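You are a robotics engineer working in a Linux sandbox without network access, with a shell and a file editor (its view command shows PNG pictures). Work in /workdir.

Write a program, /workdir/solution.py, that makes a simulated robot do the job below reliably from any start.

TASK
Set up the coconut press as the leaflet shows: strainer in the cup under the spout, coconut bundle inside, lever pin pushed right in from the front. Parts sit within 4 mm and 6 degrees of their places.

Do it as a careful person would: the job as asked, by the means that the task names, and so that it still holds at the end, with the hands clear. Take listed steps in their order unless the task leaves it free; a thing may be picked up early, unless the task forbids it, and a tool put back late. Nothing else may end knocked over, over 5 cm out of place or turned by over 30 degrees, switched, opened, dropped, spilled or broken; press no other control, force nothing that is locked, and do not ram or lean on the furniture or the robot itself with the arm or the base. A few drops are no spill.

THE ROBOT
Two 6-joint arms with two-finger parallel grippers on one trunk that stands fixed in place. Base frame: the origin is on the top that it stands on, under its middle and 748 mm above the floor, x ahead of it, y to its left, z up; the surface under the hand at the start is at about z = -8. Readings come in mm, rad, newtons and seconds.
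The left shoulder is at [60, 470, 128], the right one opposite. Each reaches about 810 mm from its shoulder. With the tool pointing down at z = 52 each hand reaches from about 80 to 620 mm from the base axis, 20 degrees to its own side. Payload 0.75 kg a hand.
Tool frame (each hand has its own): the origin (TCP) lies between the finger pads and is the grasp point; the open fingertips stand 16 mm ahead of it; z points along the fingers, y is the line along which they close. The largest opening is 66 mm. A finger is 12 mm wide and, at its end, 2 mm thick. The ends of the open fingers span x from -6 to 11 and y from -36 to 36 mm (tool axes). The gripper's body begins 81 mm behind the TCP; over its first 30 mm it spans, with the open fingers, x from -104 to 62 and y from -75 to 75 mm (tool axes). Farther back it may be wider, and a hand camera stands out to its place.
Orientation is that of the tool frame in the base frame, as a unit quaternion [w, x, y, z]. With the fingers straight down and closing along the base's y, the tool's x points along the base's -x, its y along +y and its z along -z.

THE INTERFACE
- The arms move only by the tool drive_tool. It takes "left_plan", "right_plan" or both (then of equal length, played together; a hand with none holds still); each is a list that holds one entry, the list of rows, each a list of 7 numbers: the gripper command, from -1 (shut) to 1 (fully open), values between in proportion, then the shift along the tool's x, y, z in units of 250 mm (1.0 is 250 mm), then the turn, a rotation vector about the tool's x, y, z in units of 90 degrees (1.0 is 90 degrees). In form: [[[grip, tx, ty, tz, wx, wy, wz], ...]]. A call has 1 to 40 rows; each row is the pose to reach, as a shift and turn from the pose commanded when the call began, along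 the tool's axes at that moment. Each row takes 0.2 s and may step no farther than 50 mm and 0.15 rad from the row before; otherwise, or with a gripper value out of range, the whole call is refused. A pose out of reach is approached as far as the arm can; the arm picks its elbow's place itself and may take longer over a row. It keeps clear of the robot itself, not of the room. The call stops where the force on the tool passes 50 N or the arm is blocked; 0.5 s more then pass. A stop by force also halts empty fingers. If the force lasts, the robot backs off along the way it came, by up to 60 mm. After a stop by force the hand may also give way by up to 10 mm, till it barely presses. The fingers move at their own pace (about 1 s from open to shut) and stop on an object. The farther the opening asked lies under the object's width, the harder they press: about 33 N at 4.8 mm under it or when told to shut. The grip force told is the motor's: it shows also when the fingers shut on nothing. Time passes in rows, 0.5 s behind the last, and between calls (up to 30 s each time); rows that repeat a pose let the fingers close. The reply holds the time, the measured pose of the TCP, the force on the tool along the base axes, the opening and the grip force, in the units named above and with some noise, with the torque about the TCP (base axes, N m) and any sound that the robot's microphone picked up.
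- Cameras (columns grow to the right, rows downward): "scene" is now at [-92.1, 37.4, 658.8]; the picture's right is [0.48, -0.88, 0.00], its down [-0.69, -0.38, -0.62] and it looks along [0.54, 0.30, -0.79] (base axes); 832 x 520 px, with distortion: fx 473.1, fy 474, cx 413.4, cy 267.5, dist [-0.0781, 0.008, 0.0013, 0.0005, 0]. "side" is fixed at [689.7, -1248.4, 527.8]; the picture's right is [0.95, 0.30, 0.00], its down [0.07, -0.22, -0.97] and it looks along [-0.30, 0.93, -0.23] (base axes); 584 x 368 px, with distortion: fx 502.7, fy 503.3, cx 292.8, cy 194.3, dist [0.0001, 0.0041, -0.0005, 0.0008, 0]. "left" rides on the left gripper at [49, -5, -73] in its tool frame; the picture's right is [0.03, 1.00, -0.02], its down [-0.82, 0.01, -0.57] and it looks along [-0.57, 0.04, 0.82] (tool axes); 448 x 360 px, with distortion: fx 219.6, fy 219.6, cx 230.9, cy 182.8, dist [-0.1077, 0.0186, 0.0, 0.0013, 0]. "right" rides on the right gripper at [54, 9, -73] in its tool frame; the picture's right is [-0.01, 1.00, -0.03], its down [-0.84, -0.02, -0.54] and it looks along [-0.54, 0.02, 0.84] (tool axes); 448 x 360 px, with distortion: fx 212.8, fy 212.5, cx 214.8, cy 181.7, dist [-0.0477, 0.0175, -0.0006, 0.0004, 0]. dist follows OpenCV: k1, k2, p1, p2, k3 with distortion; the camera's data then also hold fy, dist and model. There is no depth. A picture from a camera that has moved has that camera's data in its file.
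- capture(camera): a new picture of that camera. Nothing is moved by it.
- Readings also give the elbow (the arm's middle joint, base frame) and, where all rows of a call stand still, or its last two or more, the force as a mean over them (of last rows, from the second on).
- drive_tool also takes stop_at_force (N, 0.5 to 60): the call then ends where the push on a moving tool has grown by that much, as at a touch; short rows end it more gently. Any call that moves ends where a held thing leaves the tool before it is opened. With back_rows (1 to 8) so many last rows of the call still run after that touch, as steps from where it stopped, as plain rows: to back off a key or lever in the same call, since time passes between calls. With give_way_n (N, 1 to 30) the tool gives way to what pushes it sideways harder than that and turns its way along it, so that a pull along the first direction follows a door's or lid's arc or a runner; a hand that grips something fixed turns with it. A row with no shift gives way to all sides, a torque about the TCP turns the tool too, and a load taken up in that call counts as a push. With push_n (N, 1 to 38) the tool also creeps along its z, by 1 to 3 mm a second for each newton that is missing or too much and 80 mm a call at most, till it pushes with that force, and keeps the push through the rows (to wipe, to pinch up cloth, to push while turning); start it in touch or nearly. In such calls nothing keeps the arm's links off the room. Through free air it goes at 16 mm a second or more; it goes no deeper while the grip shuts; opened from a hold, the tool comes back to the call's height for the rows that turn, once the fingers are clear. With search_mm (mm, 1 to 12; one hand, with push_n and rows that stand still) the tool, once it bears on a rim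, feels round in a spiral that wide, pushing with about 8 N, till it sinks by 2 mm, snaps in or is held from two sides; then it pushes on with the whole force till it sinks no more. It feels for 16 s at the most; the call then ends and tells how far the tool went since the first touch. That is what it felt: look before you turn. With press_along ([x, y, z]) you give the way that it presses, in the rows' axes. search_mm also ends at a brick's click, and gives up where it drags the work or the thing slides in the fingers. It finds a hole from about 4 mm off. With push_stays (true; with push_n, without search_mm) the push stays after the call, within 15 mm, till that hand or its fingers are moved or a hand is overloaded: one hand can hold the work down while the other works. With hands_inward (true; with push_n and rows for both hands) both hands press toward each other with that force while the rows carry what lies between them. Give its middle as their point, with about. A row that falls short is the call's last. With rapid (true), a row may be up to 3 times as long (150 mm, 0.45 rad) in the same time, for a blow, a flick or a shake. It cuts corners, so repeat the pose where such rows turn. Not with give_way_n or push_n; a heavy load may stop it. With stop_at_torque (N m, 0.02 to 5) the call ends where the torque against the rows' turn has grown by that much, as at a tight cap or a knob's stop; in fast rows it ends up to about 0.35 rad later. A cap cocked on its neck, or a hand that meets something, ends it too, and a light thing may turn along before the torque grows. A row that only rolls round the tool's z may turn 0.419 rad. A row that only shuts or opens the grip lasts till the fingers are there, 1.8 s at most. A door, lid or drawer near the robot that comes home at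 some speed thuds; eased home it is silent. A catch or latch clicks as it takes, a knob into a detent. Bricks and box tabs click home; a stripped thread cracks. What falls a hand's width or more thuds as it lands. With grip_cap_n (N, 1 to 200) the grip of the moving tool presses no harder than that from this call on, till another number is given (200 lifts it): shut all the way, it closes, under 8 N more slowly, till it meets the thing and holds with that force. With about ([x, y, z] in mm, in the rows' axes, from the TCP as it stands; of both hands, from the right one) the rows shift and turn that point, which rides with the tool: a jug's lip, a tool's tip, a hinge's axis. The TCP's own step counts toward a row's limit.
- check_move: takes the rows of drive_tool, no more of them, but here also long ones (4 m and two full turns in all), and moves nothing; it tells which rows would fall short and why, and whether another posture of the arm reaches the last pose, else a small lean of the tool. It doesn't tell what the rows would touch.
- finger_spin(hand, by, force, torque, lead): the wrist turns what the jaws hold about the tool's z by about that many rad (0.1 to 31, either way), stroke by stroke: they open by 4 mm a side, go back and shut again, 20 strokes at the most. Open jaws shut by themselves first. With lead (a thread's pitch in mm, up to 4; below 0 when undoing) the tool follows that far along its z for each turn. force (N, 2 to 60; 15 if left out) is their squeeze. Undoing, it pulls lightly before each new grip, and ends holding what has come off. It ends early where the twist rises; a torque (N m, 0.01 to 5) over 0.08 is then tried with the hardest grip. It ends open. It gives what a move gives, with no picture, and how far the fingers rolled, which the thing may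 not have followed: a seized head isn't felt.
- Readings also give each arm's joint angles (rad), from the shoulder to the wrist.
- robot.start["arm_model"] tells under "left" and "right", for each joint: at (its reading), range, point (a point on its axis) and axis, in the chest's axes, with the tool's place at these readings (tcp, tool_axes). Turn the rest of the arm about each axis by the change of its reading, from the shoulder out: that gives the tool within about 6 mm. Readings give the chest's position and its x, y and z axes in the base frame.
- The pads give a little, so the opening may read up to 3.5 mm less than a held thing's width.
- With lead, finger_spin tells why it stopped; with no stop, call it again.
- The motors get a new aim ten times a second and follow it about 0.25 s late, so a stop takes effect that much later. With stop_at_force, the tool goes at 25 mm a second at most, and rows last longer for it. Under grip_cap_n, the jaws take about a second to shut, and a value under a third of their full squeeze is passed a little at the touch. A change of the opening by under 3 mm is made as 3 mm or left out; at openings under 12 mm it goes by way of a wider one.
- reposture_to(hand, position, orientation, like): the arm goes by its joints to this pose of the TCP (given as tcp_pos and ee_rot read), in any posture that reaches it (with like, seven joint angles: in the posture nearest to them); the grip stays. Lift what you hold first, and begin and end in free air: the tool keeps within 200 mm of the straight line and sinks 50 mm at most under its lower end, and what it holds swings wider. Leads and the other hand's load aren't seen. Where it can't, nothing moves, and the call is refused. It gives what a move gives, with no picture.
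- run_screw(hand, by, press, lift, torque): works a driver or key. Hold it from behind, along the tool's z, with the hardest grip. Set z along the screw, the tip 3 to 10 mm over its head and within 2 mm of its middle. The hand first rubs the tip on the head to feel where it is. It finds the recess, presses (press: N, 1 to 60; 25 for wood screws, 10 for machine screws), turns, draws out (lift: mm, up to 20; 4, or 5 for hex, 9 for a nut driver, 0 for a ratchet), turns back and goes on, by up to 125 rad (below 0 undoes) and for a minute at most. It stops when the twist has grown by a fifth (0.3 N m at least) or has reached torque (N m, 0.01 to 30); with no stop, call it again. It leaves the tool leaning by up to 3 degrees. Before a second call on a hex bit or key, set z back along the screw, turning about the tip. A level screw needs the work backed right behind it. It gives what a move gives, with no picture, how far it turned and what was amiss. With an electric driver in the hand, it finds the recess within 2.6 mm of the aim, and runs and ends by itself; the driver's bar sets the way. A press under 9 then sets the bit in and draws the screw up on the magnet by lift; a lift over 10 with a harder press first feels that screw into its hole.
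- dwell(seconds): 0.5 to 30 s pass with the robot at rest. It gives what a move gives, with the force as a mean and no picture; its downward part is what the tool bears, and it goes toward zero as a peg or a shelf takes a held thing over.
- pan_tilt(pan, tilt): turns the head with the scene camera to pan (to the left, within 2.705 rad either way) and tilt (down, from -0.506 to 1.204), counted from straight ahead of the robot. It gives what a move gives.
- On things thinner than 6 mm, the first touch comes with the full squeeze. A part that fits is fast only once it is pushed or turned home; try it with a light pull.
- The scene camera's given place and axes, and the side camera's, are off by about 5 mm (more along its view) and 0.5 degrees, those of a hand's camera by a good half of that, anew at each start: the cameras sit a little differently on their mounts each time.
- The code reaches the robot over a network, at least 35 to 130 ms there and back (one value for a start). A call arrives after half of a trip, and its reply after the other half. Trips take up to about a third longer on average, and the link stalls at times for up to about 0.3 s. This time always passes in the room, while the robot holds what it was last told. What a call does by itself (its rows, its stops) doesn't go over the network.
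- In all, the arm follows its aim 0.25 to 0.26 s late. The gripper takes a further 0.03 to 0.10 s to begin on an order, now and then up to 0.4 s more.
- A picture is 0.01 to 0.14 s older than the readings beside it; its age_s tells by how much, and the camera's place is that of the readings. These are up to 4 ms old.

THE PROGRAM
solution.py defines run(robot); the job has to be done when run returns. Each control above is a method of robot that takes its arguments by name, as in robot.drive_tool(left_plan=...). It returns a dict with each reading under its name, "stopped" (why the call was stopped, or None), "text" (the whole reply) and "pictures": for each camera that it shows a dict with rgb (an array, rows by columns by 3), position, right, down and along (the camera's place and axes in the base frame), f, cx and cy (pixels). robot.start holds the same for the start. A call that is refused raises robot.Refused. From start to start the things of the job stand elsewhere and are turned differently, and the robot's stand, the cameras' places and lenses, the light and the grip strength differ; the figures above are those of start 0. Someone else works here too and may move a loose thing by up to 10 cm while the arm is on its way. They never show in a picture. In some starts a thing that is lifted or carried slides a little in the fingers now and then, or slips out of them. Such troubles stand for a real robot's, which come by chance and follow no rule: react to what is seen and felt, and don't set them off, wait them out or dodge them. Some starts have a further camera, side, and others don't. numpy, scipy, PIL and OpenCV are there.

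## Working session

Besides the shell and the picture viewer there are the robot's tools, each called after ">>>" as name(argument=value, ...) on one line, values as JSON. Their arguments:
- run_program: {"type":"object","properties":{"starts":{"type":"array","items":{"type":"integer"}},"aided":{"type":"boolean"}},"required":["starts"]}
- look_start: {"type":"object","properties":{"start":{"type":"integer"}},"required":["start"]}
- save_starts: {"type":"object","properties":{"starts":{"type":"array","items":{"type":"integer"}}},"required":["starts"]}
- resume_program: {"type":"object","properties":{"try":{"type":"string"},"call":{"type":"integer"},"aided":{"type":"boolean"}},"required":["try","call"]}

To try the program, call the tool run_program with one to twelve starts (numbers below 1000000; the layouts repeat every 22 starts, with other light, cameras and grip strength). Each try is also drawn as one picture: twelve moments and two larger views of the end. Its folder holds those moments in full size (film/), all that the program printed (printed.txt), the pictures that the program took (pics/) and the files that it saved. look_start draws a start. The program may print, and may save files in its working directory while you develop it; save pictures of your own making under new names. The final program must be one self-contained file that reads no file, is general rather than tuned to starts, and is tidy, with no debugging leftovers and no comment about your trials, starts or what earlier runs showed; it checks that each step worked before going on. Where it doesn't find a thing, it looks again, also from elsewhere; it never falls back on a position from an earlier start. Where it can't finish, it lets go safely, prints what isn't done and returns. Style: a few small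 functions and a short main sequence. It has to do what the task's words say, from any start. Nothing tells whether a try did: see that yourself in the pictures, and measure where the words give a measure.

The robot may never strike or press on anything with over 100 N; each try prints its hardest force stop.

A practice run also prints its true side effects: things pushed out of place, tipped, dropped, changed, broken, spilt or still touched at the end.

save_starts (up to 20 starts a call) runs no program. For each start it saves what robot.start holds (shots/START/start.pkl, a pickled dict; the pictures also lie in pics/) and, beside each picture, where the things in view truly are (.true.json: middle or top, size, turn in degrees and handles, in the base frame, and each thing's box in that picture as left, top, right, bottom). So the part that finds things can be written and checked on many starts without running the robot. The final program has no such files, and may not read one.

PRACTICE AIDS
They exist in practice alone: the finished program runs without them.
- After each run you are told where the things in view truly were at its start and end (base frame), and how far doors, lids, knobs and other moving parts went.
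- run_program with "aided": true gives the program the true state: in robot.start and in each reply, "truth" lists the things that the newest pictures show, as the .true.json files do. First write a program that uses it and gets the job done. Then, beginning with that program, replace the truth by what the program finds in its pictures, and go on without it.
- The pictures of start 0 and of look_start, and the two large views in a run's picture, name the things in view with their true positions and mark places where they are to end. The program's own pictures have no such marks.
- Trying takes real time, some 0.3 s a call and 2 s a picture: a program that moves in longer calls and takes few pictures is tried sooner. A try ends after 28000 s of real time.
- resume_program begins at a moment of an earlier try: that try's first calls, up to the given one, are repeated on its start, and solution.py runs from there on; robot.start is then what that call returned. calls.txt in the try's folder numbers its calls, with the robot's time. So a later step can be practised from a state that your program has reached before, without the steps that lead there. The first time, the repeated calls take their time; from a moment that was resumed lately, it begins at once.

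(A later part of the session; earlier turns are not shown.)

```bash
cd /workdir; cat src/a_geometry.py src/b_things.py src/e_fit.py src/f_find.py
```

```text
"""Sets up the coconut press: cup, strainer, pan, disc, sleeve, bundle, plunger, lever and pin, in this order.

The hands' cameras look over the table; from these pictures the arms are calibrated and the things are found by
their outlines. Each part is then taken, measured in the fingers, eased into its place and measured there.
A part that has been moved or has slipped is looked for and taken again.
"""

import functools
import itertools
from typing import NamedTuple

import cv2
import numpy as np
from scipy import ndimage, sparse
from scipy.sparse.csgraph import connected_components
from scipy.spatial import ConvexHull
from scipy.spatial.transform import Rotation

inv, norm = np.linalg.inv, np.linalg.norm
RANDOM = np.random.default_rng(0)
UP = np.array([0, 0, 1.0])


# ---------------------------------------------------------------- poses and solids (mm, degrees)

def shift(x=0.0, y=0.0, z=0.0):
    pose = np.eye(4)
    pose[:3, 3] = x, y, z
    return pose


def turn(x=0.0, y=0.0, z=0.0):
    """The rotation by a rotation vector."""
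    pose = np.eye(4)
    pose[:3, :3] = cv2.Rodrigues(np.radians([x, y, z], dtype=float))[0]
    return pose


def turn_of(pose):
    return Rotation.from_matrix(pose[:3, :3]).as_rotvec(degrees=True)


def nudged(pose, step):
    """The pose shifted by step[:3] and turned by step[3:6], along its own axes."""
    return pose @ shift(*step[:3]) @ turn(*step[3:6])


def step_between(start, end):
    relative = inv(start) @ end
    return np.r_[relative[:3, 3], turn_of(relative)]


def carry(pose, points):
    return np.asarray(points, float) @ pose[:3, :3].T + pose[:3, 3]


def unit(vectors):
    return vectors / (norm(vectors, axis=-1, keepdims=True) + 1e-12)


def heading(vector):
    return np.degrees(np.arctan2(vector[1], vector[0]))


def tilt_of(pose):
    return np.degrees(np.arccos(np.clip(pose[2, 2], -1, 1)))


class Lathe:
    """A solid of revolution about the z axis of `at`; its (r, z) outline runs anticlockwise."""

    def __init__(self, outline, at=np.eye(4)):
        self.at, self.back = at, inv(at)
        self.corners = np.array(outline, float)
        self.sides = np.roll(self.corners, -1, 0) - self.corners
        self.normals = unit(self.sides[:, ::-1] * [1, -1])
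        (_, self.low), (self.radius, self.high) = self.corners.min(0), self.corners.max(0)
        self.bore = min(r for r, z in outline if z == self.high)
        self.floor = max([z for r, z in outline if r < self.bore], default=-np.inf)
        angles = np.radians(np.arange(0, 360, 15))
        self.hull = carry(at, [(r * np.cos(a), r * np.sin(a), z) for r, z in outline for a in angles])

    def distance(self, points):
        """Signed distance to the enclosing cylinder, less the bore that is open at its top."""
        p = carry(self.back, points)
        r, z = np.hypot(p[..., 0], p[..., 1]), p[..., 2]
        out, over = r - self.radius, np.maximum(z - self.high, self.low - z)
        whole = np.where((out > 0) & (over > 0), np.hypot(out, over), np.maximum(out, over))
        return np.maximum(whole, np.minimum(self.bore - r, z - self.floor))

    def hides(self, points, eye):
        p = carry(self.back, points)[:, None]
        ray = carry(self.back, eye) - p
        (r, z), (dr, dz) = self.corners.T, self.sides.T + [[0], [1e-3]]
        base, slope = r * dz + (p[..., 2] - z) * dr, ray[..., 2] * dr
        a = dz ** 2 * (ray[..., :2] ** 2).sum(-1) - slope ** 2 + 1e-12
        b = dz ** 2 * (ray * p)[..., :2].sum(-1) - base * slope
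        square = b * b - a * (dz ** 2 * (p[..., :2] ** 2).sum(-1) - base ** 2)
        t = (np.sqrt(np.abs(square)) * [[[1]], [[-1]]] - b) / a
        hit = p + t[..., None] * ray
        along = (np.hypot(hit[..., 0], hit[..., 1]) - r) * dr + (hit[..., 2] - z) * dz
        on_side = (along > 0) & (along < dr ** 2 + dz ** 2) & ((base + slope * t) * dz > 0)
        return ((square >= 0) & (t > 0) & (t < 1) & on_side).any((0, 2))

    def edges(self, eye, pitch):
        """Rims and silhouettes: points, tangents and outward directions."""
        eye = carry(self.back, eye)
        rows = []
        before = np.roll(self.normals, 1, 0)
        for (r, z), side, normal, last in zip(self.corners, self.sides, self.normals, before):
            if r > 0:
                angles = np.linspace(0, 2 * np.pi, max(12, int(2 * np.pi * r / pitch)), endpoint=False)
                sight = np.c_[eye[0] * np.cos(angles) + eye[1] * np.sin(angles) - r, eye[2] - z + 0 * angles]
                shown = (normal @ last < 0.85) | ((sight @ normal) * (sight @ last) < 0)
                rows += [(a, r, z, 0, 0, 1, *unit(normal + last)) for a in angles[shown]]
            facing = (normal[0] * r + normal[1] * (z - eye[2])) / (normal[0] * norm(eye[:2]) + 1e-9)
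            if normal[0] > 0 and abs(facing) < 1:
                count = int(norm(side) / pitch + 0.5)
                for sign, k in itertools.product((1, -1), range(count)):
                    angle = np.arctan2(eye[1], eye[0]) + sign * np.arccos(facing)
                    rows.append((angle, *((r, z) + side * (k + 0.5) / count), *unit(side), 0, *normal))
        a, r, z, t_r, t_z, t_round, n_r, n_z = np.reshape(rows, (-1, 8)).T
        c, s = np.cos(a), np.sin(a)
        tangents = np.c_[t_r * c - t_round * s, t_r * s + t_round * c, t_z]
        axes = self.at[:3, :3].T
        return carry(self.at, np.c_[r * c, r * s, z]), tangents @ axes, np.c_[n_r * c, n_r * s, n_z] @ axes


class Block:
    """The convex hull of some corners."""

    def __init__(self, corners):
        self.hull = np.array(corners, float)
        shell = ConvexHull(self.hull)
        normals = shell.equations[:, :3]
        self.planes = np.unique(shell.equations.round(6), axis=0)
        self.creases = [(*self.hull[np.delete(shell.simplices[i], k)], unit(normals[i] + normals[j]))
                        for i, row in enumerate(shell.neighbors) for k, j in enumerate(row)
                        if i < j and normals[i] @ normals[j] < 0.85]

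    def heights(self, points):
        return points @ self.planes[:, :3].T + self.planes[:, 3]

    def distance(self, points):
        return self.heights(points).max(-1)

    def hides(self, points, eye):
        near = self.heights(points)
        drop = near - self.heights(eye) + 1e-12
        enter = np.where(drop > 0, near / drop, 0).max(1)
        leave = np.where(drop < 0, near / drop, 1).min(1)
        return enter < leave

    def edges(self, eye, pitch):
        rows = []
        for a, b, outward in self.creases:
            count = int(norm(b - a) / pitch)
            rows += [(a + (b - a) * (k + 0.5) / count, unit(b - a), outward) for k in range(count)]
        return np.reshape(rows, (-1, 3, 3)).transpose(1, 0, 2)


def box(xs, ys, zs):
    return Block(list(itertools.product(xs, ys, zs)))


def rod(radius, low, high, at=np.eye(4)):
    return Lathe([(0, low), (radius, low), (radius, high), (0, high)], at)


# ---------------------------------------------------------------- the press and its parts, at nominal size

def marking(radius, at):
    return Lathe([(0, 0), (radius, 0), (0, 0.05)], at)


def hexagon(radius, xs):
    return Block([(x, radius * np.cos(a), radius * np.sin(a)) for x in xs for a in np.radians(range(0, 360, 60))])


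BUNDLE_TIE = [marking(6, shift(z=40.3)), marking(8, shift(z=40.2))]
SHAPES = {
    "press": [box((-145, 140), (-59.7, 59.7), (0, 21.5)), box((82.3, 132.2), (-11.7, 11.7), (21.5, 174)),
              Lathe([(28.1, 22), (31.3, 22), (31.3, 28.2), (28.1, 28.2)], shift(-98.3)),
              Lathe([(0, 22), (41, 22), (35.7, 28), (35.7, 70), (53.1, 84.3),
                     (53.1, 99.2), (48.9, 99.2), (48.9, 92), (0, 92)]),
              box((105, 132.2), (-11.7, 11.7), (174, 204)), box((121.2, 132.2), (-11.7, 11.7), (204, 226)),
              *[box((82.3, 132.2), (11.7 * k, 17.7 * k), (133.7, 232.8)) for k in (1, -1)],
              *[marking(4.5, shift(100.3, 17.8 * k, 218) @ turn(x=-90 * k)) for k in (1, -1)],
              *[marking(4.3, shift(x, y, 22.2)) for x in (-132.7, 127.7) for y in (-48, 48)]],
    "cup": [Lathe([(0, 0), (26.2, 0), (29.85, 48), (27.5, 48), (23.6, 3.7), (0, 3.7)])],
    "strainer": [Lathe([(0, 0), (23.6, 0), (26, 12), (29.85, 12), (29.85, 24), (26.9, 24), (20, 2), (0, 2)])],
    "pan": [Lathe([(0, 0), (46.15, 0), (46.15, 22), (43.5, 22), (43.5, 4), (0, 4)]), rod(4, 4, 10.5),
            box((-88, -45), (-8, 8), (0, 4)), *[box((-88, -45), (7.5 * k, 9.7 * k), (0, 13)) for k in (1, -1)]],
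    "disc": [Lathe([(4.7, 0), (28.75, 1), (28.75, 11), (4.7, 11.5)])],
    "sleeve": [Lathe([(30.3, 0), (32.7, 0.3), (32.7, 74.6), (30.3, 74.6)])],
    "bundle": [Lathe([(0, 0), (17, 0), (22.7, 1.5), (25.3, 3.8), (26.8, 7), (27.6, 14), (27, 24), (25.6, 31.5),
                      (24, 34.6), (21.5, 36.7), (14, 38.8), (0, 39.5)]), *BUNDLE_TIE],
    "plunger": [Lathe([(0, 0), (28.6, 0.7), (28.6, 19.6), (0, 19.6)]), rod(15.8, 19.6, 54.8)],
    "lever": [box((60, 210), (-11, 11), (-13.8, 13.8)), rod(8.6, -75, 60, turn(y=90)),
              *[marking(4.6, shift(190, 11 * k) @ turn(x=-90 * k)) for k in (1, -1)]],
    "pin": [hexagon(11, (-11.3, 13)), Lathe([(0, 13), (3.3, 13), (3.3, 54), (2, 58), (0, 58)], turn(y=90))],
    "bottle": [Lathe([(0, 0), (30, 0), (30, 135), (24, 158), (13, 176), (13, 180), (15, 180), (15, 202), (0, 202)])],
}
OVERHEAD = np.array([300.0, 200, 20000])


class Thing:
    """Some solids at a pose and a size."""

    def __init__(self, solids, pose=np.eye(4), size=1.0):
        self.solids, self.pose, self.size = solids, pose, size
        self.frame = pose @ np.diag([size, size, size, 1])
        self.back = inv(self.frame)
        self.hull = carry(self.frame, np.vstack([solid.hull for solid in solids]))
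        self.bounds = self.hull.min(0), self.hull.max(0)

    @property
    def place(self):
        return self.pose[:3, 3]

    def wires(self):
        """Close points along all of its edges."""
        eye = carry(self.back, OVERHEAD)
        return np.vstack([self.hull, *[carry(self.frame, solid.edges(eye, 5)[0]) for solid in self.solids]])

    def at(self, pose, growth=0.0):
        return Thing(self.solids, pose, self.size * (1 + growth))

    def distance(self, points):
        local = carry(self.back, points)
        return self.size * np.min([solid.distance(local) for solid in self.solids], 0)

    def hides(self, points, eye):
        return ~unhidden(carry(self.back, points), carry(self.back, eye), self.solids)

    def edges(self, eye, pitch):
        """The edges that the thing doesn't hide itself."""
        eye = carry(self.back, eye)
        points, tangents, outward = np.concatenate([solid.edges(eye, pitch) for solid in self.solids], 1)
        seen = unhidden(points + 0.3 * outward, eye, self.solids)
        return carry(self.frame, points[seen]), *np.array([tangents[seen], outward[seen]]) @ self.pose[:3, :3].T


# ---------------------------------------------------------------- fitting a thing's edges to pictures

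OFFSETS = np.arange(-160, 161) * 0.25


def edge_evidence(view, thing, others, pivot, reach, most):
    """For each visible edge point: where the picture has edges across it, and how it moves with the pose."""
    pitch = norm(thing.hull.mean(0) - view.eye) / view.focal[0] * 3
    points, tangents, _ = thing.edges(view.eye, max(pitch, min(np.ptp(thing.hull, axis=0).max(), reach) / 60))
    seen = view.sees(points, others) & (norm(points - pivot[:3, 3], axis=1) < reach)
    seen = RANDOM.permutation(np.flatnonzero(seen))[:most]
    if len(seen) < 5:
        return np.zeros((0, len(OFFSETS)), np.float32), np.zeros((0, 7))
    points, tangents = points[seen], tangents[seen]
    pixels = view.project(points)[0]
    along = unit(view.project(points + 0.1 * tangents)[0] - pixels)
    across = along[:, ::-1] * [1, -1]
    by_shift = np.stack([((view.project(points + 0.1 * axis)[0] - pixels) * across).sum(1) * 10
                         for axis in pivot[:3, :3].T], 1)
    arms = carry(inv(pivot), points)
    slopes = np.c_[by_shift, np.radians(np.cross(arms, by_shift)), (arms * by_shift).sum(1)]
    line = pixels[:, None] + OFFSETS[:, None] * across[:, None]
    before, middle, after = (view.sample(line + k * along[:, None]) for k in (-1.2, 0, 1.2))
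    rise = norm(ndimage.correlate1d(before + middle + after, [-1, -1, 0, 0, 0, 1, 1], 1), axis=2) / 7.5
    clean = np.maximum(rise - 0.5 * norm(after - before, axis=2) - 1, 0)
    return (rise == ndimage.maximum_filter1d(rise, 7, 1)) * clean / (clean + 4), slopes


def fit(thing, views, spread, others=(), pivot=None, reach=np.inf):
    """The thing moved onto its edges, and the share of them that the pictures confirm.

    `spread` tells how far it may be off: along and about the axes of `pivot`, and in relative size.
    Only the edges within `reach` of the pivot count.
    """
    spread = np.r_[spread, np.zeros(7 - len(spread))] + 1e-9
    pivot = thing.pose if pivot is None else pivot
    total, width, support = np.zeros(7), spread, 0.0
    for _ in range(3):
        evidence = [edge_evidence(view, thing, others, pivot, reach, 5000 // len(views)) for view in views]
        peaks, slopes = map(np.vstack, zip(*evidence))
        if len(peaks) < 12:
            return thing, 0.0
        step, rows = np.zeros(7), np.arange(len(peaks), dtype=np.float32)
        trials = RANDOM.normal(size=(500, 7)) * width
        for _ in range(7):
            blur = np.clip(0.4 * (trials @ slopes[::5].T).std(0).mean(), 0.6, 2.5)
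            ridge = cv2.GaussianBlur(peaks, (0, 1), 4 * blur) * 10 * blur
            columns = ((trials @ slopes.T - OFFSETS[0]) * 4).astype(np.float32)
            shares = cv2.remap(np.minimum(ridge, 1).astype(np.float32), columns, rows + 0 * columns,
                               cv2.INTER_LINEAR).mean(1)
            best = np.argsort(0.004 * (((total + trials) / spread) ** 2).sum(1) - shares)[:25]
            step, support = trials[best[:10]].mean(0), shares[best[0]]
            mixes = RANDOM.normal(size=(225, 25)) / 4.5
            trials = np.vstack([trials[best], step + mixes @ (trials[best] - step)])
        moved = nudged(pivot, step)
        thing, pivot = thing.at(moved @ inv(pivot) @ thing.pose, step[6]), moved
        total, width = total + step, width * 0.4
    return thing, support


def track(thing, views, spread, others, pivot=None):
    """A fit near the expected pose, unless the pictures clearly show the thing farther off."""
    near, far = (fit(thing, views, np.multiply(spread, factor), others, pivot) for factor in (1, 3))
    return far if far[1] > near[1] + 0.05 else near


# ---------------------------------------------------------------- finding things

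# Log red/green, log blue/green and log green, less those of the table; the radius and height of that patch.
TINTS = {"press": (0.3, -0.05, -0.55, 30, 92), "cup": (-0.06, 0.15, -0.04, 24, 44),
         "strainer": (-0.53, -0.08, -0.2, 24, 22), "pan": (-0.08, 0.22, 0.1, 35, 15), "disc": (0.14, -0.5, 0.1, 22, 12),
         "sleeve": (-0.03, 0.07, -0.9, 24, 75), "bundle": (-0.04, 0.18, 0.36, 19, 32),
         "plunger": (0.15, -0.3, -0.35, 15, 20), "lever": (0.65, 0, -0.42, 5, 0),
         "pin": (0.15, -0.85, -0.23, 7, 0), "bottle": (0.3, 0.8, -0.9, 10, 191)}
TINT_SPREAD = np.float32([0.2, 0.45, 0.45])
CELL, LAYER, LAYERS, GRAIN = 2.0, 5.0, 56, np.float32(0.018)


def tint_of(rgb):
    return np.log(np.maximum(rgb, 0) + 8) @ np.array([[1, 0, 0], [-1, -1, 1], [0, 1, 0]], np.float32)


class Relief:
    """How high some things stand over the cells of an area of the table."""

    def __init__(self, things, table, area):
        self.table, self.corner, self.counts = table, area[0], 5 * ((area[1] - area[0]) / CELL // 5).astype(int)
        self.cells = np.arange(self.counts.prod())
        self.places = np.c_[np.transpose(np.unravel_index(self.cells, self.counts)) * CELL + self.corner,
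                            table + 0 * self.cells]
        self.heights = np.zeros(len(self.cells), np.float32)
        for thing in things:
            self.add(thing)

    def add(self, thing):
        for piece in (Thing([solid], thing.pose, thing.size) for solid in thing.solids):
            low, high = piece.hull.min(0), piece.hull.max(0)
            under = np.flatnonzero(((self.places > low - 1) & (self.places < high + 1))[:, :2].all(1))
            for height in np.linspace(low[2], high[2], 16) - self.table:
                covered = under[piece.distance(self.places[under] + height * UP) < 0.7]
                self.heights[covered] = np.maximum(self.heights[covered], height)

    def steps(self, offsets):
        return np.round(offsets[..., :2] / CELL).astype(int) @ [self.counts[1], 1]

    def under(self, points):
        return self.heights.take(self.steps(points[:, :2] - self.corner), mode="clip")

    def rests(self, cells, points):
        """How high the origin of some points is, over each cell, when they are let down onto the relief."""
        return np.max([self.heights.take(cells + self.steps(point), mode="clip") - np.float32(point[2])
                       for point in points], 0)


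class Sweep:
    """Pictures laid onto level layers over the table: what lies in such a layer agrees between them."""

    def __init__(self, views, table_tints, relief, steep):
        """Nothing can lie where the relief `steep` rises."""
        self.views, self.table_tints, self.relief = views, table_tints, relief
        self.open, self.laid = steep.heights < 25, set()
        self.edges, self.tints = (np.zeros((LAYERS, len(relief.cells), depth), np.int8) for depth in (6, 4))

    def lay(self, layer):
        """The mean and faintest tint; the mean edge direction (at twice its angle) times powers of the rays' slant."""
        counts, edges, tints, faintest, seen_by = self.relief.counts, 0, 0, 2, np.float32(0.01)
        grid = self.relief.places.reshape(*counts, 3)[2::5, 2::5] + layer * LAYER * UP
        for view in self.views:
            rays = view.eye - grid
            maps = view.project(grid)[0], rays[..., :2] / np.maximum(rays[..., 2:], 1), view.sees(grid.reshape(-1, 3))
            pixels, slant, seen = (cv2.resize(np.float32(m).reshape(*grid.shape[:2], -1), counts[::-1]) for m in maps)
            laid, slant = view.sample(pixels, cv2.INTER_LINEAR), slant[..., 0] - 1j * slant[..., 1]
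            seen = (seen > 0.9) & (abs(slant) < 2.5)
            edge = ((cv2.Sobel(laid, -1, 0, 1) + 1j * cv2.Sobel(laid, -1, 1, 0)) ** 2) @ np.ones(3, np.float32)
            edge *= seen / (abs(edge) + 2500)
            edges, seen_by = edges + np.dstack([edge, edge * slant, edge * slant ** 2]), seen_by + seen[..., None]
            tint = cv2.blur(tint_of(laid) - self.table_tints[view.camera], (5, 5))
            tints = tints + seen[..., None] * tint
            faintest = np.minimum(faintest, np.where(seen, norm(tint / TINT_SPREAD, axis=2), 2))
        tints = np.dstack([tints / seen_by, faintest[..., None] * (seen_by > 2.5)])
        for field, mean in ((self.edges, np.complex64(edges / (seen_by + 0.7)).view(np.float32)), (self.tints, tints)):
            field[layer] = np.clip(np.round(mean / GRAIN), -127, 127).reshape(field.shape[1:])
        self.laid.add(layer)

    def read(self, field, cells, heights):
        layers = np.clip(np.round(heights / LAYER), 0, LAYERS - 1).astype(int)
        for layer in set(range(layers.min(), layers.max() + 1)) - self.laid:
            self.lay(layer)
        return field.reshape(-1, field.shape[2]).take(cells + layers * field.shape[1], 0, mode="clip") * GRAIN

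    def agreement(self, cells, heights, points, tangents):
        """How well some edges match, with their origin at these heights over the cells."""
        total, chosen = np.zeros(len(cells)), RANDOM.permutation(len(points))[:60]
        for point, (x, y, z) in zip(points[chosen], tangents[chosen]):
            powers = np.complex64([(x - 1j * y) ** 2, -2 * z * (x - 1j * y), z ** 2]).conj().view(np.float32)
            edges = self.read(self.edges, cells + self.relief.steps(point), heights + point[2])
            total -= np.maximum(np.einsum("ij,j", edges, powers), -0.6)
        return total / max(len(chosen), 1)

    def likeness(self, name, height, upright=True):
        """For each cell, how nearly the tint at this height is that of the thing; tumbled, it catches any light."""
        *tint, radius, _ = TINTS[name]
        layer = self.read(self.tints, self.relief.cells, np.array(height)).reshape(*self.relief.counts, 4)
        patches = cv2.blur(layer, (radius, radius)).reshape(-1, 4)
        unlike = (patches[:, :3] - tint) / TINT_SPREAD * [1, 1, 1 if upright else 0.2]
        return 0.3 / (1 + (unlike ** 2).sum(1)) * (1 if upright else np.minimum(patches[:, 3] / 0.5, 1))

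    def standing(self, name, size):
        """Guesses at where a thing stands upright on the bare table."""
        thing = Thing(SHAPES[name], size=size)
        thing = thing.at(shift(z=-thing.hull[:, 2].min()))
        points, tangents, _ = thing.edges(OVERHEAD, 4)
        level = abs(tangents[:, 2]) < 0.3
        rings = level & (abs((points * tangents).sum(1)) < 0.01) & (name not in ("lever", "pin"))
        cells = self.relief.cells[self.relief.heights < 5]
        likeness = self.likeness(name, carry(thing.frame, TINTS[name][-1] * UP)[2])[cells]
        roundness = self.agreement(cells, 0, points[rings], tangents[rings])
        best = np.argsort(-likeness - roundness)[:3000]
        cells, likeness, scores, yaws = cells[best], likeness[best], roundness[best], np.zeros(len(best))
        points, tangents = points[level & ~rings], tangents[level & ~rings]
        if len(points) > 10:
            yaws = np.arange(0, 360, 250 / norm(points[:, :2], axis=1).max())
            turned = np.array([self.agreement(cells, 0, *carry(turn(z=yaw), [points, tangents])) for yaw in yaws])
            scores, yaws = (scores + turned.max(0)) / (1 + rings.any()), yaws[turned.argmax(0)]
        places = self.relief.places[cells]
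        return [Guess(thing.at(shift(*places[k]) @ turn(z=yaws[k]) @ thing.pose), scores[k], likeness[k])
                for k in peaks(scores + likeness, places, 4)]

    def tumbled(self, name, size, last):
        """Guesses at where a thing has come to lie, any way up and on anything, since it was `last` seen."""
        relief, heights = self.relief, np.arange(0, LAYER * LAYERS, 10)
        cells = relief.cells.reshape(relief.counts)[::2, ::2].ravel()
        likeness = np.array([(self.likeness(name, height, False) * self.open)[cells] for height in heights])
        likeness /= 1 + (norm((relief.places[cells] - last.place)[:, :2], axis=1) / 300) ** 2
        above = heights[:, None] - relief.heights[cells]
        best = np.argsort(-(likeness * ((above > 0) & (above < 50))).max(0))[:300 if TINTS[name][3] < 10 else 3000]
        cells, likeness, guesses = cells[best], likeness[:, best], []
        for stance in stances(name, heading(last.pose[:, 0])):
            thing = Thing(SHAPES[name], stance @ shift(z=-0.55 * TINTS[name][-1]), size)
            rests = relief.rests(cells, thing.wires[::len(thing.wires) // 120 + 1])
            scores = self.agreement(cells, rests, *thing.edges(OVERHEAD, 5)[:2])
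            like = likeness[np.clip(rests / 10 + 0.5, 0, len(heights) - 1).astype(int), np.arange(len(cells))]
            for k in peaks(scores + like, relief.places[cells], 3):
                place = relief.places[cells[k]] + rests[k] * UP
                guesses.append(Guess(thing.at(shift(*place) @ thing.pose), scores[k], like[k]))
        marks = np.array([carry(guess.thing.pose, 30 * np.eye(3)).ravel() for guess in guesses])
        return [guesses[k] for k in peaks(np.array([guess.merit for guess in guesses]), marks, 40)]


class Guess(NamedTuple):
    thing: Thing
    support: float
    likeness: float

    @property
    def merit(self):
        return self.support + self.likeness


NOTHING = Guess(None, 0, 0)


def peaks(scores, places, count):
    """Which are the best scores that lie apart from each other."""
    for _ in range(count):
        yield scores.argmax()
        scores = np.where(norm(places - places[scores.argmax()], axis=1) < 25, -1, scores)


def stances(name, yaw):
    """The ways that a part may be turned after a fall."""
    def leans(tilts):
        return [turn(z=way) @ turn(y=tilt) @ turn(z=-way) for tilt in tilts
                for way in np.linspace(0, 360, 1 + int(36 * np.sin(np.radians(tilt))), endpoint=False)]

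    if name == "lever":
        yaws = range(-30, 31, 3)
        tilts = [turn(y=k * (2.5 + 0.7 * abs(k))) @ turn(x=roll) for k in range(-7, 8) for roll in (0, 90)]
    elif name == "pin":
        yaws, tilts = range(0, 360, 10), [turn(y=pitch) for pitch in (0, 10, -10, 22, -22, 36, -36, -90)]
    elif name == "pan":
        yaws, tilts = range(-45, 46, 15), leans((0, 10, 20, 30, 40, 50, 180))
    else:
        yaws, tilts = [0], leans(range(0, 91 if name in ("disc", "sleeve") else 181, 10))
    return [turn(z=yaw + change) @ tilt for change in yaws for tilt in tilts]
```

```bash
cd /workdir; cat src/d_views.py src/g_hand.py; cat dev/hook.py dev/build.sh dev/drop.py; ls runs | tail -30
```

```text
# ---------------------------------------------------------------- pictures

class View:
    """One picture, with the pose that the robot tells for it and the calibrated pose."""

    def __init__(self, camera, picture, joints):
        self.camera, self.joints = camera, joints
        self.rgb = np.asarray(picture["rgb"])
        self.image = cv2.GaussianBlur(self.rgb.astype(np.float32), (0, 0), 0.6)
        self.focal = np.array([picture["f"], picture.get("fy", picture["f"])])
        self.centre = np.array([picture["cx"], picture["cy"]])
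        self.distortion = np.array(picture.get("dist", np.zeros(5)), float)
        self.told = shift(*picture["position"])
        self.told[:3, :3] = Rotation.from_matrix(np.c_[picture["right"], picture["down"], picture["along"]]).as_matrix()
        self.pose = self.told
        self.robot_solids = []

    @property
    def eye(self):
        return self.pose[:3, 3]

    def project(self, points):
        """Pixels of points, and whether they lie within the picture."""
        local = (points - self.eye) @ self.pose[:3, :3]
        depth = np.maximum(local[..., 2], 1)
        x, y = np.clip(local[..., 0] / depth, -2, 2), np.clip(local[..., 1] / depth, -2, 2)
        k1, k2, p1, p2, k3 = self.distortion
        rr = x * x + y * y
        gain = 1 + rr * (k1 + rr * (k2 + rr * k3)) + 2 * (p1 * y + p2 * x)
        pixels = np.stack([x * gain + p2 * rr, y * gain + p1 * rr], -1) * self.focal + self.centre
        framed = ((pixels > 2) & (pixels < np.array(self.rgb.shape[1::-1]) - 3)).all(-1)
        return pixels, framed & (depth > 1) & (rr < 2.5)

    def sees(self, points, others=()):
        seen = self.project(points)[1]
        seen[seen] = unhidden(points[seen], self.eye, [*self.robot_solids, *others])
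        return seen

    def sample(self, pixels, method=cv2.INTER_CUBIC):
        return cv2.remap(self.image, pixels.astype(np.float32), None, method, borderMode=cv2.BORDER_REPLICATE)

    def features(self):
        """SIFT features off the robot: their rays in the camera's axes, and their descriptors."""
        sift = cv2.SIFT_create(1500, contrastThreshold=0.008, enable_precise_upscale=True)
        keys, descriptors = sift.detectAndCompute(cv2.cvtColor(self.rgb, cv2.COLOR_RGB2GRAY), None)
        if not keys:
            return np.zeros((0, 3)), np.zeros((0, 128), np.float32)
        flat = (np.array([[key.pt] for key in keys]) - self.centre) / self.focal
        flat = cv2.undistortPointsIter(flat, np.eye(3), self.distortion, None, None, (3, 30, 1e-6))
        rays = np.c_[flat[:, 0], np.ones(len(keys))]
        far = carry(self.pose, rays * (700 if self.camera == "scene" else 120))
        keep = self.sees(far)
        return rays[keep], np.sqrt(descriptors / descriptors.sum(1, keepdims=True))[keep]


def unhidden(points, eye, solids):
    free = np.ones(len(points), bool)
    rays = unit(points - eye)
    for solid in solids:
        middle = solid.hull.mean(0)
        near = free & (norm(np.cross(middle - eye, rays), axis=1) < norm(solid.hull - middle, axis=1).max())
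        if near.any():
            free[near] = ~solid.hides(points[near], eye)
    return free


class Calibration:
    """The errors of the camera mounts, joints and arm bases, by bundle adjustment over some pictures."""

    FIRST = {"left": 0, "right": 15, "scene": 30}
    SPREAD = np.r_[np.tile(np.r_[[3] * 3, [0.3] * 3, 1.5, 1, 1, [3] * 3, 5, 5, 2], 2), 6, 6, 8, [0.5] * 12, 1000]

    def __init__(self):
        self.values, self.mounts = np.zeros(len(self.SPREAD)), {}
        self.views, self.features, self.pairs, self.points = [], [], [], np.zeros((0, 3))

    @property
    def table(self):
        return self.values[-1]

    def errors(self, camera, change=0.0):
        """Those of the mount, the joints and the base."""
        return np.split(self.values[self.FIRST[camera]:][:15] + change, [6, 12])

    def correct(self, view, change=0.0):
        mount, offsets, base = self.errors(view.camera, change)
        if view.joints is None:
            return nudged(view.told, mount)
        told = self.mounts.setdefault(view.camera, inv(links(view.camera, view.joints)[2]) @ view.told)
        return shift(*base) @ links(view.camera, view.joints + offsets)[2] @ nudged(told, mount)

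    def add(self, view):
        """Matches a picture's features with those of the earlier pictures."""
        rays, descriptors = view.features()
        firsts = np.cumsum([0] + [len(r) for r, _ in self.features])
        for other, (other_rays, other_descriptors), first in zip(self.views, self.features, firsts):
            if min(len(rays), len(other_rays)) < 20 or norm(view.eye - other.eye) < 15:
                continue
            unlike = 1 - descriptors @ other_descriptors.T
            best, two = unlike.argmin(1), np.partition(unlike, 1, axis=1)
            planes = np.cross(unit(rays) @ view.pose[:3, :3].T, unit(other_rays[best]) @ other.pose[:3, :3].T)
            mine = np.flatnonzero((two[:, 0] < 0.6 * two[:, 1]) & (unlike.argmin(0)[best] == np.arange(len(best)))
                                  & (abs(planes @ unit(view.eye - other.eye)) < 0.25))
            if len(mine) >= 12:
                agree = cv2.findEssentialMat(rays[mine, :2], other_rays[best[mine], :2], np.eye(3), threshold=0.005)[1]
                if agree is not None and agree.sum() >= 12:
                    mine = mine[agree.ravel() > 0]
                    self.pairs += list(zip(firsts[-1] + mine, first + best[mine]))
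        self.views.append(view)
        self.features.append((rays, descriptors))

    def tracks(self):
        """For each sighting of a feature seen thrice: its view, its point and its ray."""
        rays = np.vstack([r for r, _ in self.features])
        views = np.repeat(np.arange(len(self.views)), [len(r) for r, _ in self.features])
        graph = sparse.coo_matrix((np.ones(len(self.pairs)), tuple(np.transpose(self.pairs))), (len(rays),) * 2)
        labels = connected_components(graph, directed=False)[1]
        sightings = np.bincount(labels)
        distinct = np.bincount(np.unique(np.c_[labels, views], axis=0)[:, 0])
        keep = ((sightings >= 3) & (sightings == distinct))[labels]
        return views[keep], np.unique(labels[keep], return_inverse=True)[1], rays[keep]

    def solve(self, tolerances):
        """One Gauss-Newton step for each tolerance (pixels); returns the median error."""
        which, point, rays = self.tracks()
        per_point = sparse.csr_matrix((np.ones(len(point)), (point, np.arange(len(point)))))
        focal = np.array([view.focal[0] for view in self.views])[which]

        def total(blocks):
            return (per_point @ blocks.reshape(len(point), -1)).reshape(-1, *blocks.shape[1:])

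        weight = np.ones(len(point))
        for tolerance in tolerances:
            poses = np.array([view.pose for view in self.views])[which]
            axes, eyes = poses[:, :3, :3], poses[:, :3, 3]
            lines = axes @ unit(rays)[..., None]
            across = (np.eye(3) - lines * lines.mT) * weight[:, None, None]
            across += 1e-7 * np.eye(3) * weight[:, None, None]
            points = np.linalg.solve(total(across), total(across @ eyes[..., None]))[..., 0]
            local = ((points[point] - eyes)[:, None] @ axes)[:, 0]
            depth = np.maximum(local[:, 2], 30)
            error = (local[:, :2] / depth[:, None] - rays[:, :2]) * focal[:, None]
            trust = (local[:, 2] > 60) / (1 + (norm(error, axis=1) / tolerance) ** 2) / tolerance ** 2 + 1e-9
            weight = trust * (focal / depth) ** 2
            lens = (np.eye(2, 3) - rays[:, :2, None] * [0, 0, 1]) * np.sqrt(weight)[:, None, None]
            by_values = np.concatenate([-lens, np.cross(lens, local[:, None])], 2) @ self.slopes()[which]
            by_point = lens @ axes.mT
            error = (error * np.sqrt(trust)[:, None])[..., None]
            self.step(points, by_values, error, total(by_point.mT @ by_point), total(by_point.mT @ by_values),
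                      total(by_point.mT @ error), tolerance)
        miss = norm(error[..., 0], axis=1) / np.sqrt(trust)
        sure = np.linalg.eigvalsh(total(by_point.mT @ by_point))[:, 0] > 0.03
        self.points = points[sure & (per_point @ (miss > 1.2) == 0)]
        return np.median(miss)

    def slopes(self):
        """How each view's pose changes with the values (mm and radians, in its own axes)."""
        slopes = np.zeros((len(self.views), 6, len(self.values)))
        for slope, view in zip(slopes, self.views):
            for k, change in enumerate(np.eye(15) * 0.01, self.FIRST[view.camera]):
                slope[:, k] = step_between(view.pose, self.correct(view, change)) * 100
        slopes[:, 3:] *= np.pi / 180
        return slopes

    def step(self, points, by_values, error, point_point, point_values, point_error, tolerance):
        """Eliminates the points from the normal equations; those near the table's top are held level."""
        heights = points[abs(points[:, 2] + 5) < 30, 2]
        if tolerance >= 1 and len(heights):
            self.values[-1] = np.median(heights)
        above = points[:, 2] - self.table
        level = (tolerance <= 1) * (abs(above) < 4) / (1 + above ** 2)
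        point_point[:, 2, 2] += level
        point_values[:, 2, -1] -= level
        point_error[:, 2, 0] += level * above
        flat = by_values.reshape(-1, len(self.values))
        matrix = flat.T @ flat + np.diag(self.SPREAD ** -2.0)
        vector = flat.T @ error.ravel() + self.values / self.SPREAD ** 2
        matrix[-1, -1] += level.sum()
        vector[-1] -= level @ above
        share = point_values.mT @ inv(point_point + 1e-7 * np.eye(3))
        self.values -= np.linalg.solve(matrix - (share @ point_values).sum(0),
                                       vector - (share @ point_error).sum(0)[:, 0])
        for view in self.views:
            view.pose = self.correct(view)


# ---------------------------------------------------------------- moving a hand

class Setback(Exception):
    """A step has not gone as it should."""


class Hand:
    """One arm. Poses and joint angles are the calibrated ones, unless they are called told."""

    def __init__(self, rig, side):
        self.rig, self.side = rig, side
        self.aim = links(side, self.told_joints - sag(self.told_joints))[2]
        self.bias, self.extra_play = np.zeros(6), np.zeros(6)
        self.grip, self.tip_error = 1.0, np.eye(4)
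        self.holds, self.load = None, None

    @property
    def told_joints(self):
        return np.degrees(np.delete(self.rig.reading[self.side + "_joint angles"], 2)) * JOINT_SIGNS[self.side]

    @property
    def width(self):
        return self.rig.reading[self.side + "_gripper_width"]

    @property
    def force(self):
        return np.array(self.rig.reading[self.side + "_wrist_force"])

    @property
    def offsets(self):
        return self.rig.calibration.errors(self.side)[1]

    @property
    def base(self):
        return shift(*self.rig.calibration.errors(self.side)[2])

    @property
    def joints(self):
        return self.told_joints + self.offsets

    @property
    def aimed_joints(self):
        return joints_for(self.side, self.aim) + self.offsets

    @property
    def tool(self):
        return self.frames(self.joints)[2]

    @property
    def held(self):
        return self.load.at(self.tool @ self.load.pose)

    def frames(self, joints):
        upper, fore, tool = self.base @ links(self.side, joints)
        return upper, fore, tool @ self.tip_error

    def joints_at(self, tool):
        return joints_for(self.side, inv(self.base) @ tool @ inv(self.tip_error))

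    def joints_near(self, tool):
        return np.clip(self.joints_at(tool), *JOINT_RANGE)

    def between(self, waypoints, pace):
        """Joint angles along the waypoints, so close that the tool goes about `pace` mm from each to the next."""
        steps = []
        for start, end in itertools.pairwise(waypoints):
            tools = [links(self.side, joints)[2] for joints in np.linspace(start, end, 5)]
            moves = np.array([step_between(*pair) for pair in itertools.pairwise(tools)])
            count = int(4 * max(norm(moves[:, :3], axis=1).max(), 4.5 * norm(moves[:, 3:], axis=1).max()) / pace) + 1
            steps += list(np.linspace(start, end, count + 1)[1:])
        return steps

    def send(self, poses, **options):
        rows = [[self.grip, *(step_between(self.aim, pose) / np.repeat([250, 90], 3)).tolist()] for pose in poses]
        try:
            reply = self.rig.reading = self.rig.robot.drive_tool(**{self.side + "_plan": [rows]}, **options)
        except self.rig.robot.Refused as refusal:
            raise Setback(f"a move of the {self.side} arm was refused: {refusal}") from refusal
        self.aim = poses[-1]
        if reply["stopped"] or "out of reach" in reply["text"]:
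            self.aim, self.bias = links(self.side, self.told_joints)[2], np.zeros(6)
            self.rig.reading = self.rig.robot.dwell(seconds=1.5)
            raise Setback(f"the {self.side} arm was stopped: {reply['stopped'] or 'out of reach'}")

    def drive(self, aims, pace):
        poses = [links(self.side, joints - self.offsets)[2]
                 for joints in self.between([self.aimed_joints, *aims], pace)]
        poses += poses[-1:]
        for first in range(0, len(poses), 24):
            self.send(poses[first:first + 24])

    def follow(self, waypoints, pace=30.0):
        """Goes through joint angles, allowing for sag and friction."""
        way = np.clip(waypoints[-1] - [self.joints, *waypoints][-2], -1, 1)
        aims = [joints - sag(joints) + self.bias for joints in waypoints]
        self.drive([*aims[:-1], aims[-1] + way * play(waypoints[-1])], pace)

    def nudge(self, tool):
        """One step to a near pose; from how the joints follow, it learns the middle and width of their play."""
        before, wanted = self.joints, self.joints_at(tool)
        slack = np.maximum(play(wanted) + self.extra_play, 0.03)
        aim = wanted + slack * np.clip((wanted - before) / 0.1, -1, 1)
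        self.drive([aim - sag(wanted) + self.bias], 8)
        trail, way = aim - self.joints, np.sign((self.joints - before).round(2))
        surprise = trail - np.where(way, way * slack, np.clip(trail, -slack, slack))
        self.bias = np.clip(self.bias + 0.4 * surprise, -1, 1)
        self.extra_play = np.clip(self.extra_play + 0.1 * surprise * np.where(way, way, np.sign(trail)), -0.25, 0.25)

    def settle(self, tool, way, within, point=PAD):
        """Nudges the tool until a point that rides with it lies on its line along `way`."""
        for _ in range(8):
            aside = np.cross(carry(tool, point) - carry(self.tool, point), way)
            if norm(aside) < within and (abs(step_between(tool, self.tool)) < within * np.repeat([4, 1], 3)).all():
                break
            self.nudge(tool)

    def creep(self, tool, way, stride=4.0, force=24.0):
        """Feels along the line that ends at `tool`; returns how far short it is held up."""
        left, learnt = [(tool - self.tool)[:3, 3] @ way], []
        while left[-1] > 0.7 and len(left) < 20 + left[0] / 2:
            learnt.append((self.bias, self.extra_play))
            self.nudge(shift(*-way * max(left[-1] - stride, 0)) @ tool)
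            left.append((tool - self.tool)[:3, 3] @ way)
            patience = 1 if -self.force @ way > force else 4
            if len(left) > patience and left[-1 - patience] - 1.5 < left[-1] < min(left) + 1.2:
                self.bias, self.extra_play = learnt[-4:][0]
                break
        return left[-1]

    def open(self, width=66.0):
        self.grip = float(min(width, 66) / 33 - 1)
        self.send([self.aim] * 2)

    def shut(self, force):
        self.grip = -1.0
        self.send([self.aim] * 8, grip_cap_n=force)


# ======== development hook (not part of the final program)
import pickle,time,traceback,sys
np.set_printoptions(precision=1,suppress=True,linewidth=200)
_S={'rig':None,'n':0,'calls':0,'t0':time.process_time()}; _log=open('dev.txt','w'); _pk=open('fits.pkl','wb')
def dbg(*a):
    g=_S['rig']; print('[%d %.0fs]'%(_S['calls'],time.process_time()-_S['t0']),*a,file=_log,flush=True)
def _name(t): return 'bundle' if t.solids is BUNDLE_TIE else next((k for k,v in SHAPES.items() if v is t.solids),'tips' if isinstance(t.solids[0],Block) else 'whole')
def _flat(t): return [(_name(x),t.pose@x.pose,x.size) for x in t.solids] if _name(t)=='whole' else [(_name(t),t.pose,t.size)]
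def _wrap(obj,key,after=None,before=None):
    old=obj[key] if isinstance(obj,dict) else getattr(obj,key)
    def new(*a,**k):
        if before: before(*a,**k)
        r=old(*a,**k)
        if after: after(r,*a,**k)
        return r
    obj.__setitem__(key,new) if isinstance(obj,dict) else setattr(obj,key,new)
def _fit(r,thing,views,spread,others=(),pivot=None):
    if _name(thing)=='tips': return
    pv=thing.pose if pivot is None else pivot
    if len(views)<7:
        _S['n']+=1; pickle.dump((_S['n'],_flat(thing),_flat(r[0]),r[1],spread,pv,[x for o in others if isinstance(o,Thing) and _name(o) in SHAPES for x in _flat(o)],[(v.camera,v.picture,v.pose,[(h.side,h.frames(j+h.offsets),w) for h,j,w in v.arms]) for v in views]),_pk); _pk.flush()
        dbg('  fit#%d'%_S['n'],_name(thing),'%.2f'%r[1],step_between(pv,r[0].pose@inv(thing.pose)@pv))
_wrap(globals(),'track',_fit); _wrap(globals(),'fit',lambda r,*a:len(a)==6 and _fit(r,*a[:5]))
_wrap(View,'__init__',lambda r,v,c,p,j:setattr(v,'picture',dict(p)))
_wrap(Rig,'__init__',lambda r,g,robot:_S.update(rig=g))
_wrap(Calibration,'solve',lambda r,c,t:dbg('calibration %.2f px, table %.1f'%(r,c.table),len(c.points)))
def _pv(v): return (v.camera,v.picture,v.pose,[(h.side,h.frames(j+h.offsets),w) for h,j,w in v.arms])
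_wrap(globals(),'confirm',lambda r,g,n,*a:dbg('find',n,*((r.thing.place,'yaw %.0f tilt %.0f sup %.2f like %.2f'%(heading(r.thing.pose[:,0]),tilt_of(r.thing.pose),r.support,r.likeness)) if r.thing else ('none',))))
_wrap(Rig,'sweep',lambda r,g,V,area=AREA:pickle.dump((_S.get('name'),_S.get('last'),area,[_pv(v) for v in V],_state(g)),open('sweep_%d.pkl'%_S['calls'],'wb')))
_wrap(globals(),'search',None,lambda g,n:_S.update(name=n,last=g.last_seen[n].pose if n in g.last_seen else None))
_wrap(globals(),'survey',lambda r,g:dbg('size %.3f'%g.size,[h.tip_error[:3,3] for h in g.hands.values()]))
_wrap(globals(),'advance',None,lambda g,n:_save(g,n))
_wrap(globals(),'take',None,lambda g,n,m:dbg('TAKE',n,m.hand.side,'effort %.1f'%m.effort,'seat' if m.goal.on_press else m.goal.pose[:2,3],'tilt %.0f'%(180-tilt_of(t:=g.things[n].pose@m.twist@m.grip)),m.hand.joints_at(t).round()))
_wrap(globals(),'put',lambda r,g,h,goal:goal.on_press and dbg(n:=_S['put'],'off',step_between(seat_of(g,n),min((g.things[n].pose@(turn(z=a) if n in ROUND else turn(x=a if n=='pin' else a//180*180) if n in('pin','lever') else np.eye(4)) for a in range(360)),key=lambda p:abs(p-seat_of(g,n))[:3,:3].sum()))),lambda g,h,goal:_S.update(put=h.holds))
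_wrap(Hand,'shut',lambda r,h,f:dbg('  shut',h.width,h.rig.reading[h.side+'_gripper_force']))
_wrap(Hand,'nudge',lambda r,h,t:_S.setdefault('e',[]).append('%.0f,%.0f,%.0f'%tuple(10*(h.tool-t)[:3,3])))
_wrap(Hand,'settle',lambda r,h,t,*a,**k:dbg('  settle',len(_S.pop('e',[])),(h.tool-t)[:3,3]))
_wrap(Hand,'creep',lambda r,h,t,*a,**k:dbg('  creep %.1f'%r,*_S.pop('e',[]),'F',np.array(h.rig.reading[h.side+'_wrist_force']).round()))
_wrap(Insertion,'ease_in',lambda r,i,a:r or dbg('NOTE peck',i.name))
_wrap(globals(),'let_go',None,lambda g,h:h.holds=='bundle' and dbg('bundle tool x',h.tool[:3,0],'tips over rim %.1f'%(carry(h.tool,finger_points(h.width))[:,2].min()-g.things['sleeve'].hull[:,2].max())))
_wrap(globals(),'check_load',lambda r,g,h:h.holds=='bundle' and _tb(g,h.held))
_wrap(globals(),'check_part',lambda r,g,n,*a:n=='bundle' and _tb(g,g.things[n]))
def _tb(g,b):
    if 'truth' in _S: T=_S['truth']; dbg('  TB',T['coconut bundle']['centre'],'tilt',T['coconut bundle'].get('tilt'),'sleeve',T['pierced sleeve']['centre'],'mine',carry(b.frame,[0,0,20]),carry(g.things['sleeve'].frame,[0,0,37.5]))
_wrap(globals(),'search',lambda r,g,n:'truth' in _S and dbg('truth',{k:v for k,v in _S['truth'].get(_N[n],{}).items() if k in('centre','yaw','tilt')}))
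_wrap(Setback,'__init__',lambda r,e,*a:dbg('SETBACK',*a))
def _state(g):
    c=g.calibration; pk=lambda T:{k:(t.pose,t.size,None if k in SHAPES else [x.hull for x in t.solids]) for k,t in T.items()}
    return dict(cal=(c.values,c.mounts,c.points),tints=g.table_tints,clutter=[t.hull for t in g.clutter],things=pk(g.things),last=pk(g.last_seen),loads={k:h.load.pose for k,h in g.hands.items() if h.load},
        hands={k:{a:getattr(h,a) for a in('aim','bias','extra_play','grip','tip_error','holds')} for k,h in g.hands.items()},calls=_S['calls'])
def _save(g,tag): pickle.dump(_state(g),open('state_%d.pkl'%_S['calls'],'wb'))
def _restore(g,d):
    c=g.calibration; c.values,c.mounts,c.points=d['cal']; g.table_tints=d['tints']; g.clutter=[Thing([Block(h)]) for h in d.get('clutter',[])]
    g.things,g.last_seen=[{k:Thing(SHAPES[k] if h is None else [Block(x) for x in (h if isinstance(h,list) else [h])],p,s) for k,(p,s,h) in d.get(key,{}).items()} for key in('things','last')]
    for k,v in d['hands'].items(): g.hands[k].__dict__.update(v)
    for k,p in d.get('loads',{}).items(): g.hands[k].load=Thing(SHAPES[g.hands[k].holds],p,g.size)
    return d['calls']
class _Count:
    def __init__(s,r): s._r=r
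    def __getattr__(s,k):
        f=getattr(s._r,k)
        if k in('start','Refused'): return f
        def g(**kw):
            _S['calls']+=1; r=f(**kw)
            for l in r.get('text','').split('\n'):
                if k=='drive_tool' and not l.startswith(('t:','left','right','chest','head')) and l.strip() and 'stops so far' not in l: dbg('  TEXT',l[:250])
            if r.get('truth') and k=='capture':
                for t in r['truth']: _S.setdefault('truth',{})[t['name']]=t
            return r
        return g
_N=dict(zip(PARTS,['milk cup','milk strainer','spouted pan','drain disc','pierced sleeve','coconut bundle','plunger','press lever','pivot pin']))
def _verdict(g):
    T=_S['truth']; s=max(T['press lever']['size'])/286; P=g.things['press']
    nom=dict(cup=(-98.3,0,46),strainer=(-98.3,0,70),pan=(-21,0,103),disc=(0,0,102),sleeve=(0,0,133.5),bundle=(0,0,128),plunger=(0,0,175.2),lever=(-22.2,0,218),pin=(100.3,-8,218))
    off={k:carry(inv(P.pose),T[_N[k]]['centre'])-np.multiply(v,s) for k,v in nom.items() if _N[k] in T}
    ok=[k for k in off if norm(off[k])<9]; ref=np.mean([off[k] for k in ('cup','pan','pin','sleeve') if k in ok] or [[0,0,0]],0)
    yaw={k:(T[_N[k]]['yaw']-heading(P.pose[:,0])+180)%360-180 for k in ('pan','lever','pin') if k in off}
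    dbg('TRUE',*['%s(%.1f,%.1f,%.1f%s%s)'%(k[:4],*(v-ref),' y%.0f'%yaw[k] if k in yaw else '',' t%.0f'%T[_N[k]]['tilt'] if T[_N[k]].get('tilt') and k!='pin' else '') for k,v in off.items()])
    bad=[k for k in nom if k not in off or norm(off[k]-ref)>4 or abs(yaw.get(k,0))>6 or (k!='pin' and T[_N[k]].get('tilt',0)>6)]
    dbg('NOTE','BAD '+' '.join(bad) if bad else 'OK','worst %.1f %s'%max((norm(v-ref),k) for k,v in off.items()))
_run=run
def run(robot):
    try: _run(_Count(robot))
    except Exception: dbg('CRASH',' | '.join(l.strip() for l in traceback.format_exc().split('\n') if l.strip() and not set(l.strip())<=set('~^') and 'old(' not in l and 'File' not in l)[-400:])
    g=_S['rig']; dbg('END'); _save(g,'end')
    if 'truth' in _S and 'press' in g.things: g.gaze(g.things['press'].place); _verdict(g)
#!/bin/bash
# [STOP=part] build.sh [state.pkl] : solution.py with the dev hook; with a state file, for resume_program
cd /workdir; cat src/*.py dev/hook.py > solution.py
[ -n "$1" ] && printf '\ndef survey(g): _S["calls"]=_restore(g,pickle.load(open("%s","rb")))\n' "$(realpath $1)" >> solution.py
[ -n "$STOP" ] && printf '\n_wrap(globals(),"advance",None,lambda g,n:n=="%s" and 1/0)\n' $STOP >> solution.py
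[ -n "$EXTRA" ] && cat $EXTRA >> solution.py
python -m py_compile solution.py

# dev only: lets go of some parts in mid-carry, as a slip would
_drive=Hand.drive
def _dropping(h,aims,pace):
    if 'drops' not in _S:
        _S['rng']=np.random.default_rng(int(os.getcwd().split('start')[-1])); _S['drops']=list(_S['rng'].choice(DROPS,min(len(DROPS),NDROPS),replace=False))
    if h.holds in _S['drops'] and pace==22:
        _S['drops'].remove(h.holds)
        poses=[links(h.side,j-h.offsets)[2] for j in h.between([h.aimed_joints,*aims],pace)]
        k=min(int(_S['rng'].random()*.8*len(poses)),30); poses=poses[:k+3]
        rows=[[-1.0 if i<k else min(1,(h.width+12)/33-1),*(step_between(h.aim,p)/np.repeat([250,90],3)).tolist()] for i,p in enumerate(poses)]
        h.rig.robot.drive_tool(**{h.side+'_plan':[rows]}); h.aim=poses[-1]; h.send([h.aim]*8)
        dbg('NOTE DROP',h.holds,h.held.place.round()); raise Setback('dropped')
    _drive(h,aims,pace)
Hand.drive=_dropping
import os
def _stuck(g,n):
    _S['tries']=_S.get('tries',[])+[n]
    if _S['tries'].count(n)>8: 1/0
_wrap(globals(),'advance',None,_stuck)
DROPS=list(PARTS); NDROPS=4
032_start160
032_start164
032_start165
033_start176
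033_start177
033_start180
033_start183
033_start184
033_start185
033_start188
034_start190
034_start191
034_start192
034_start193
034_start194
034_start195
034_start196
034_start197
035_start198
035_start199
035_start200
035_start201
035_start202
036_start204
036_start205
036_start206
036_start207
036_start208
036_start209
036_start211
```

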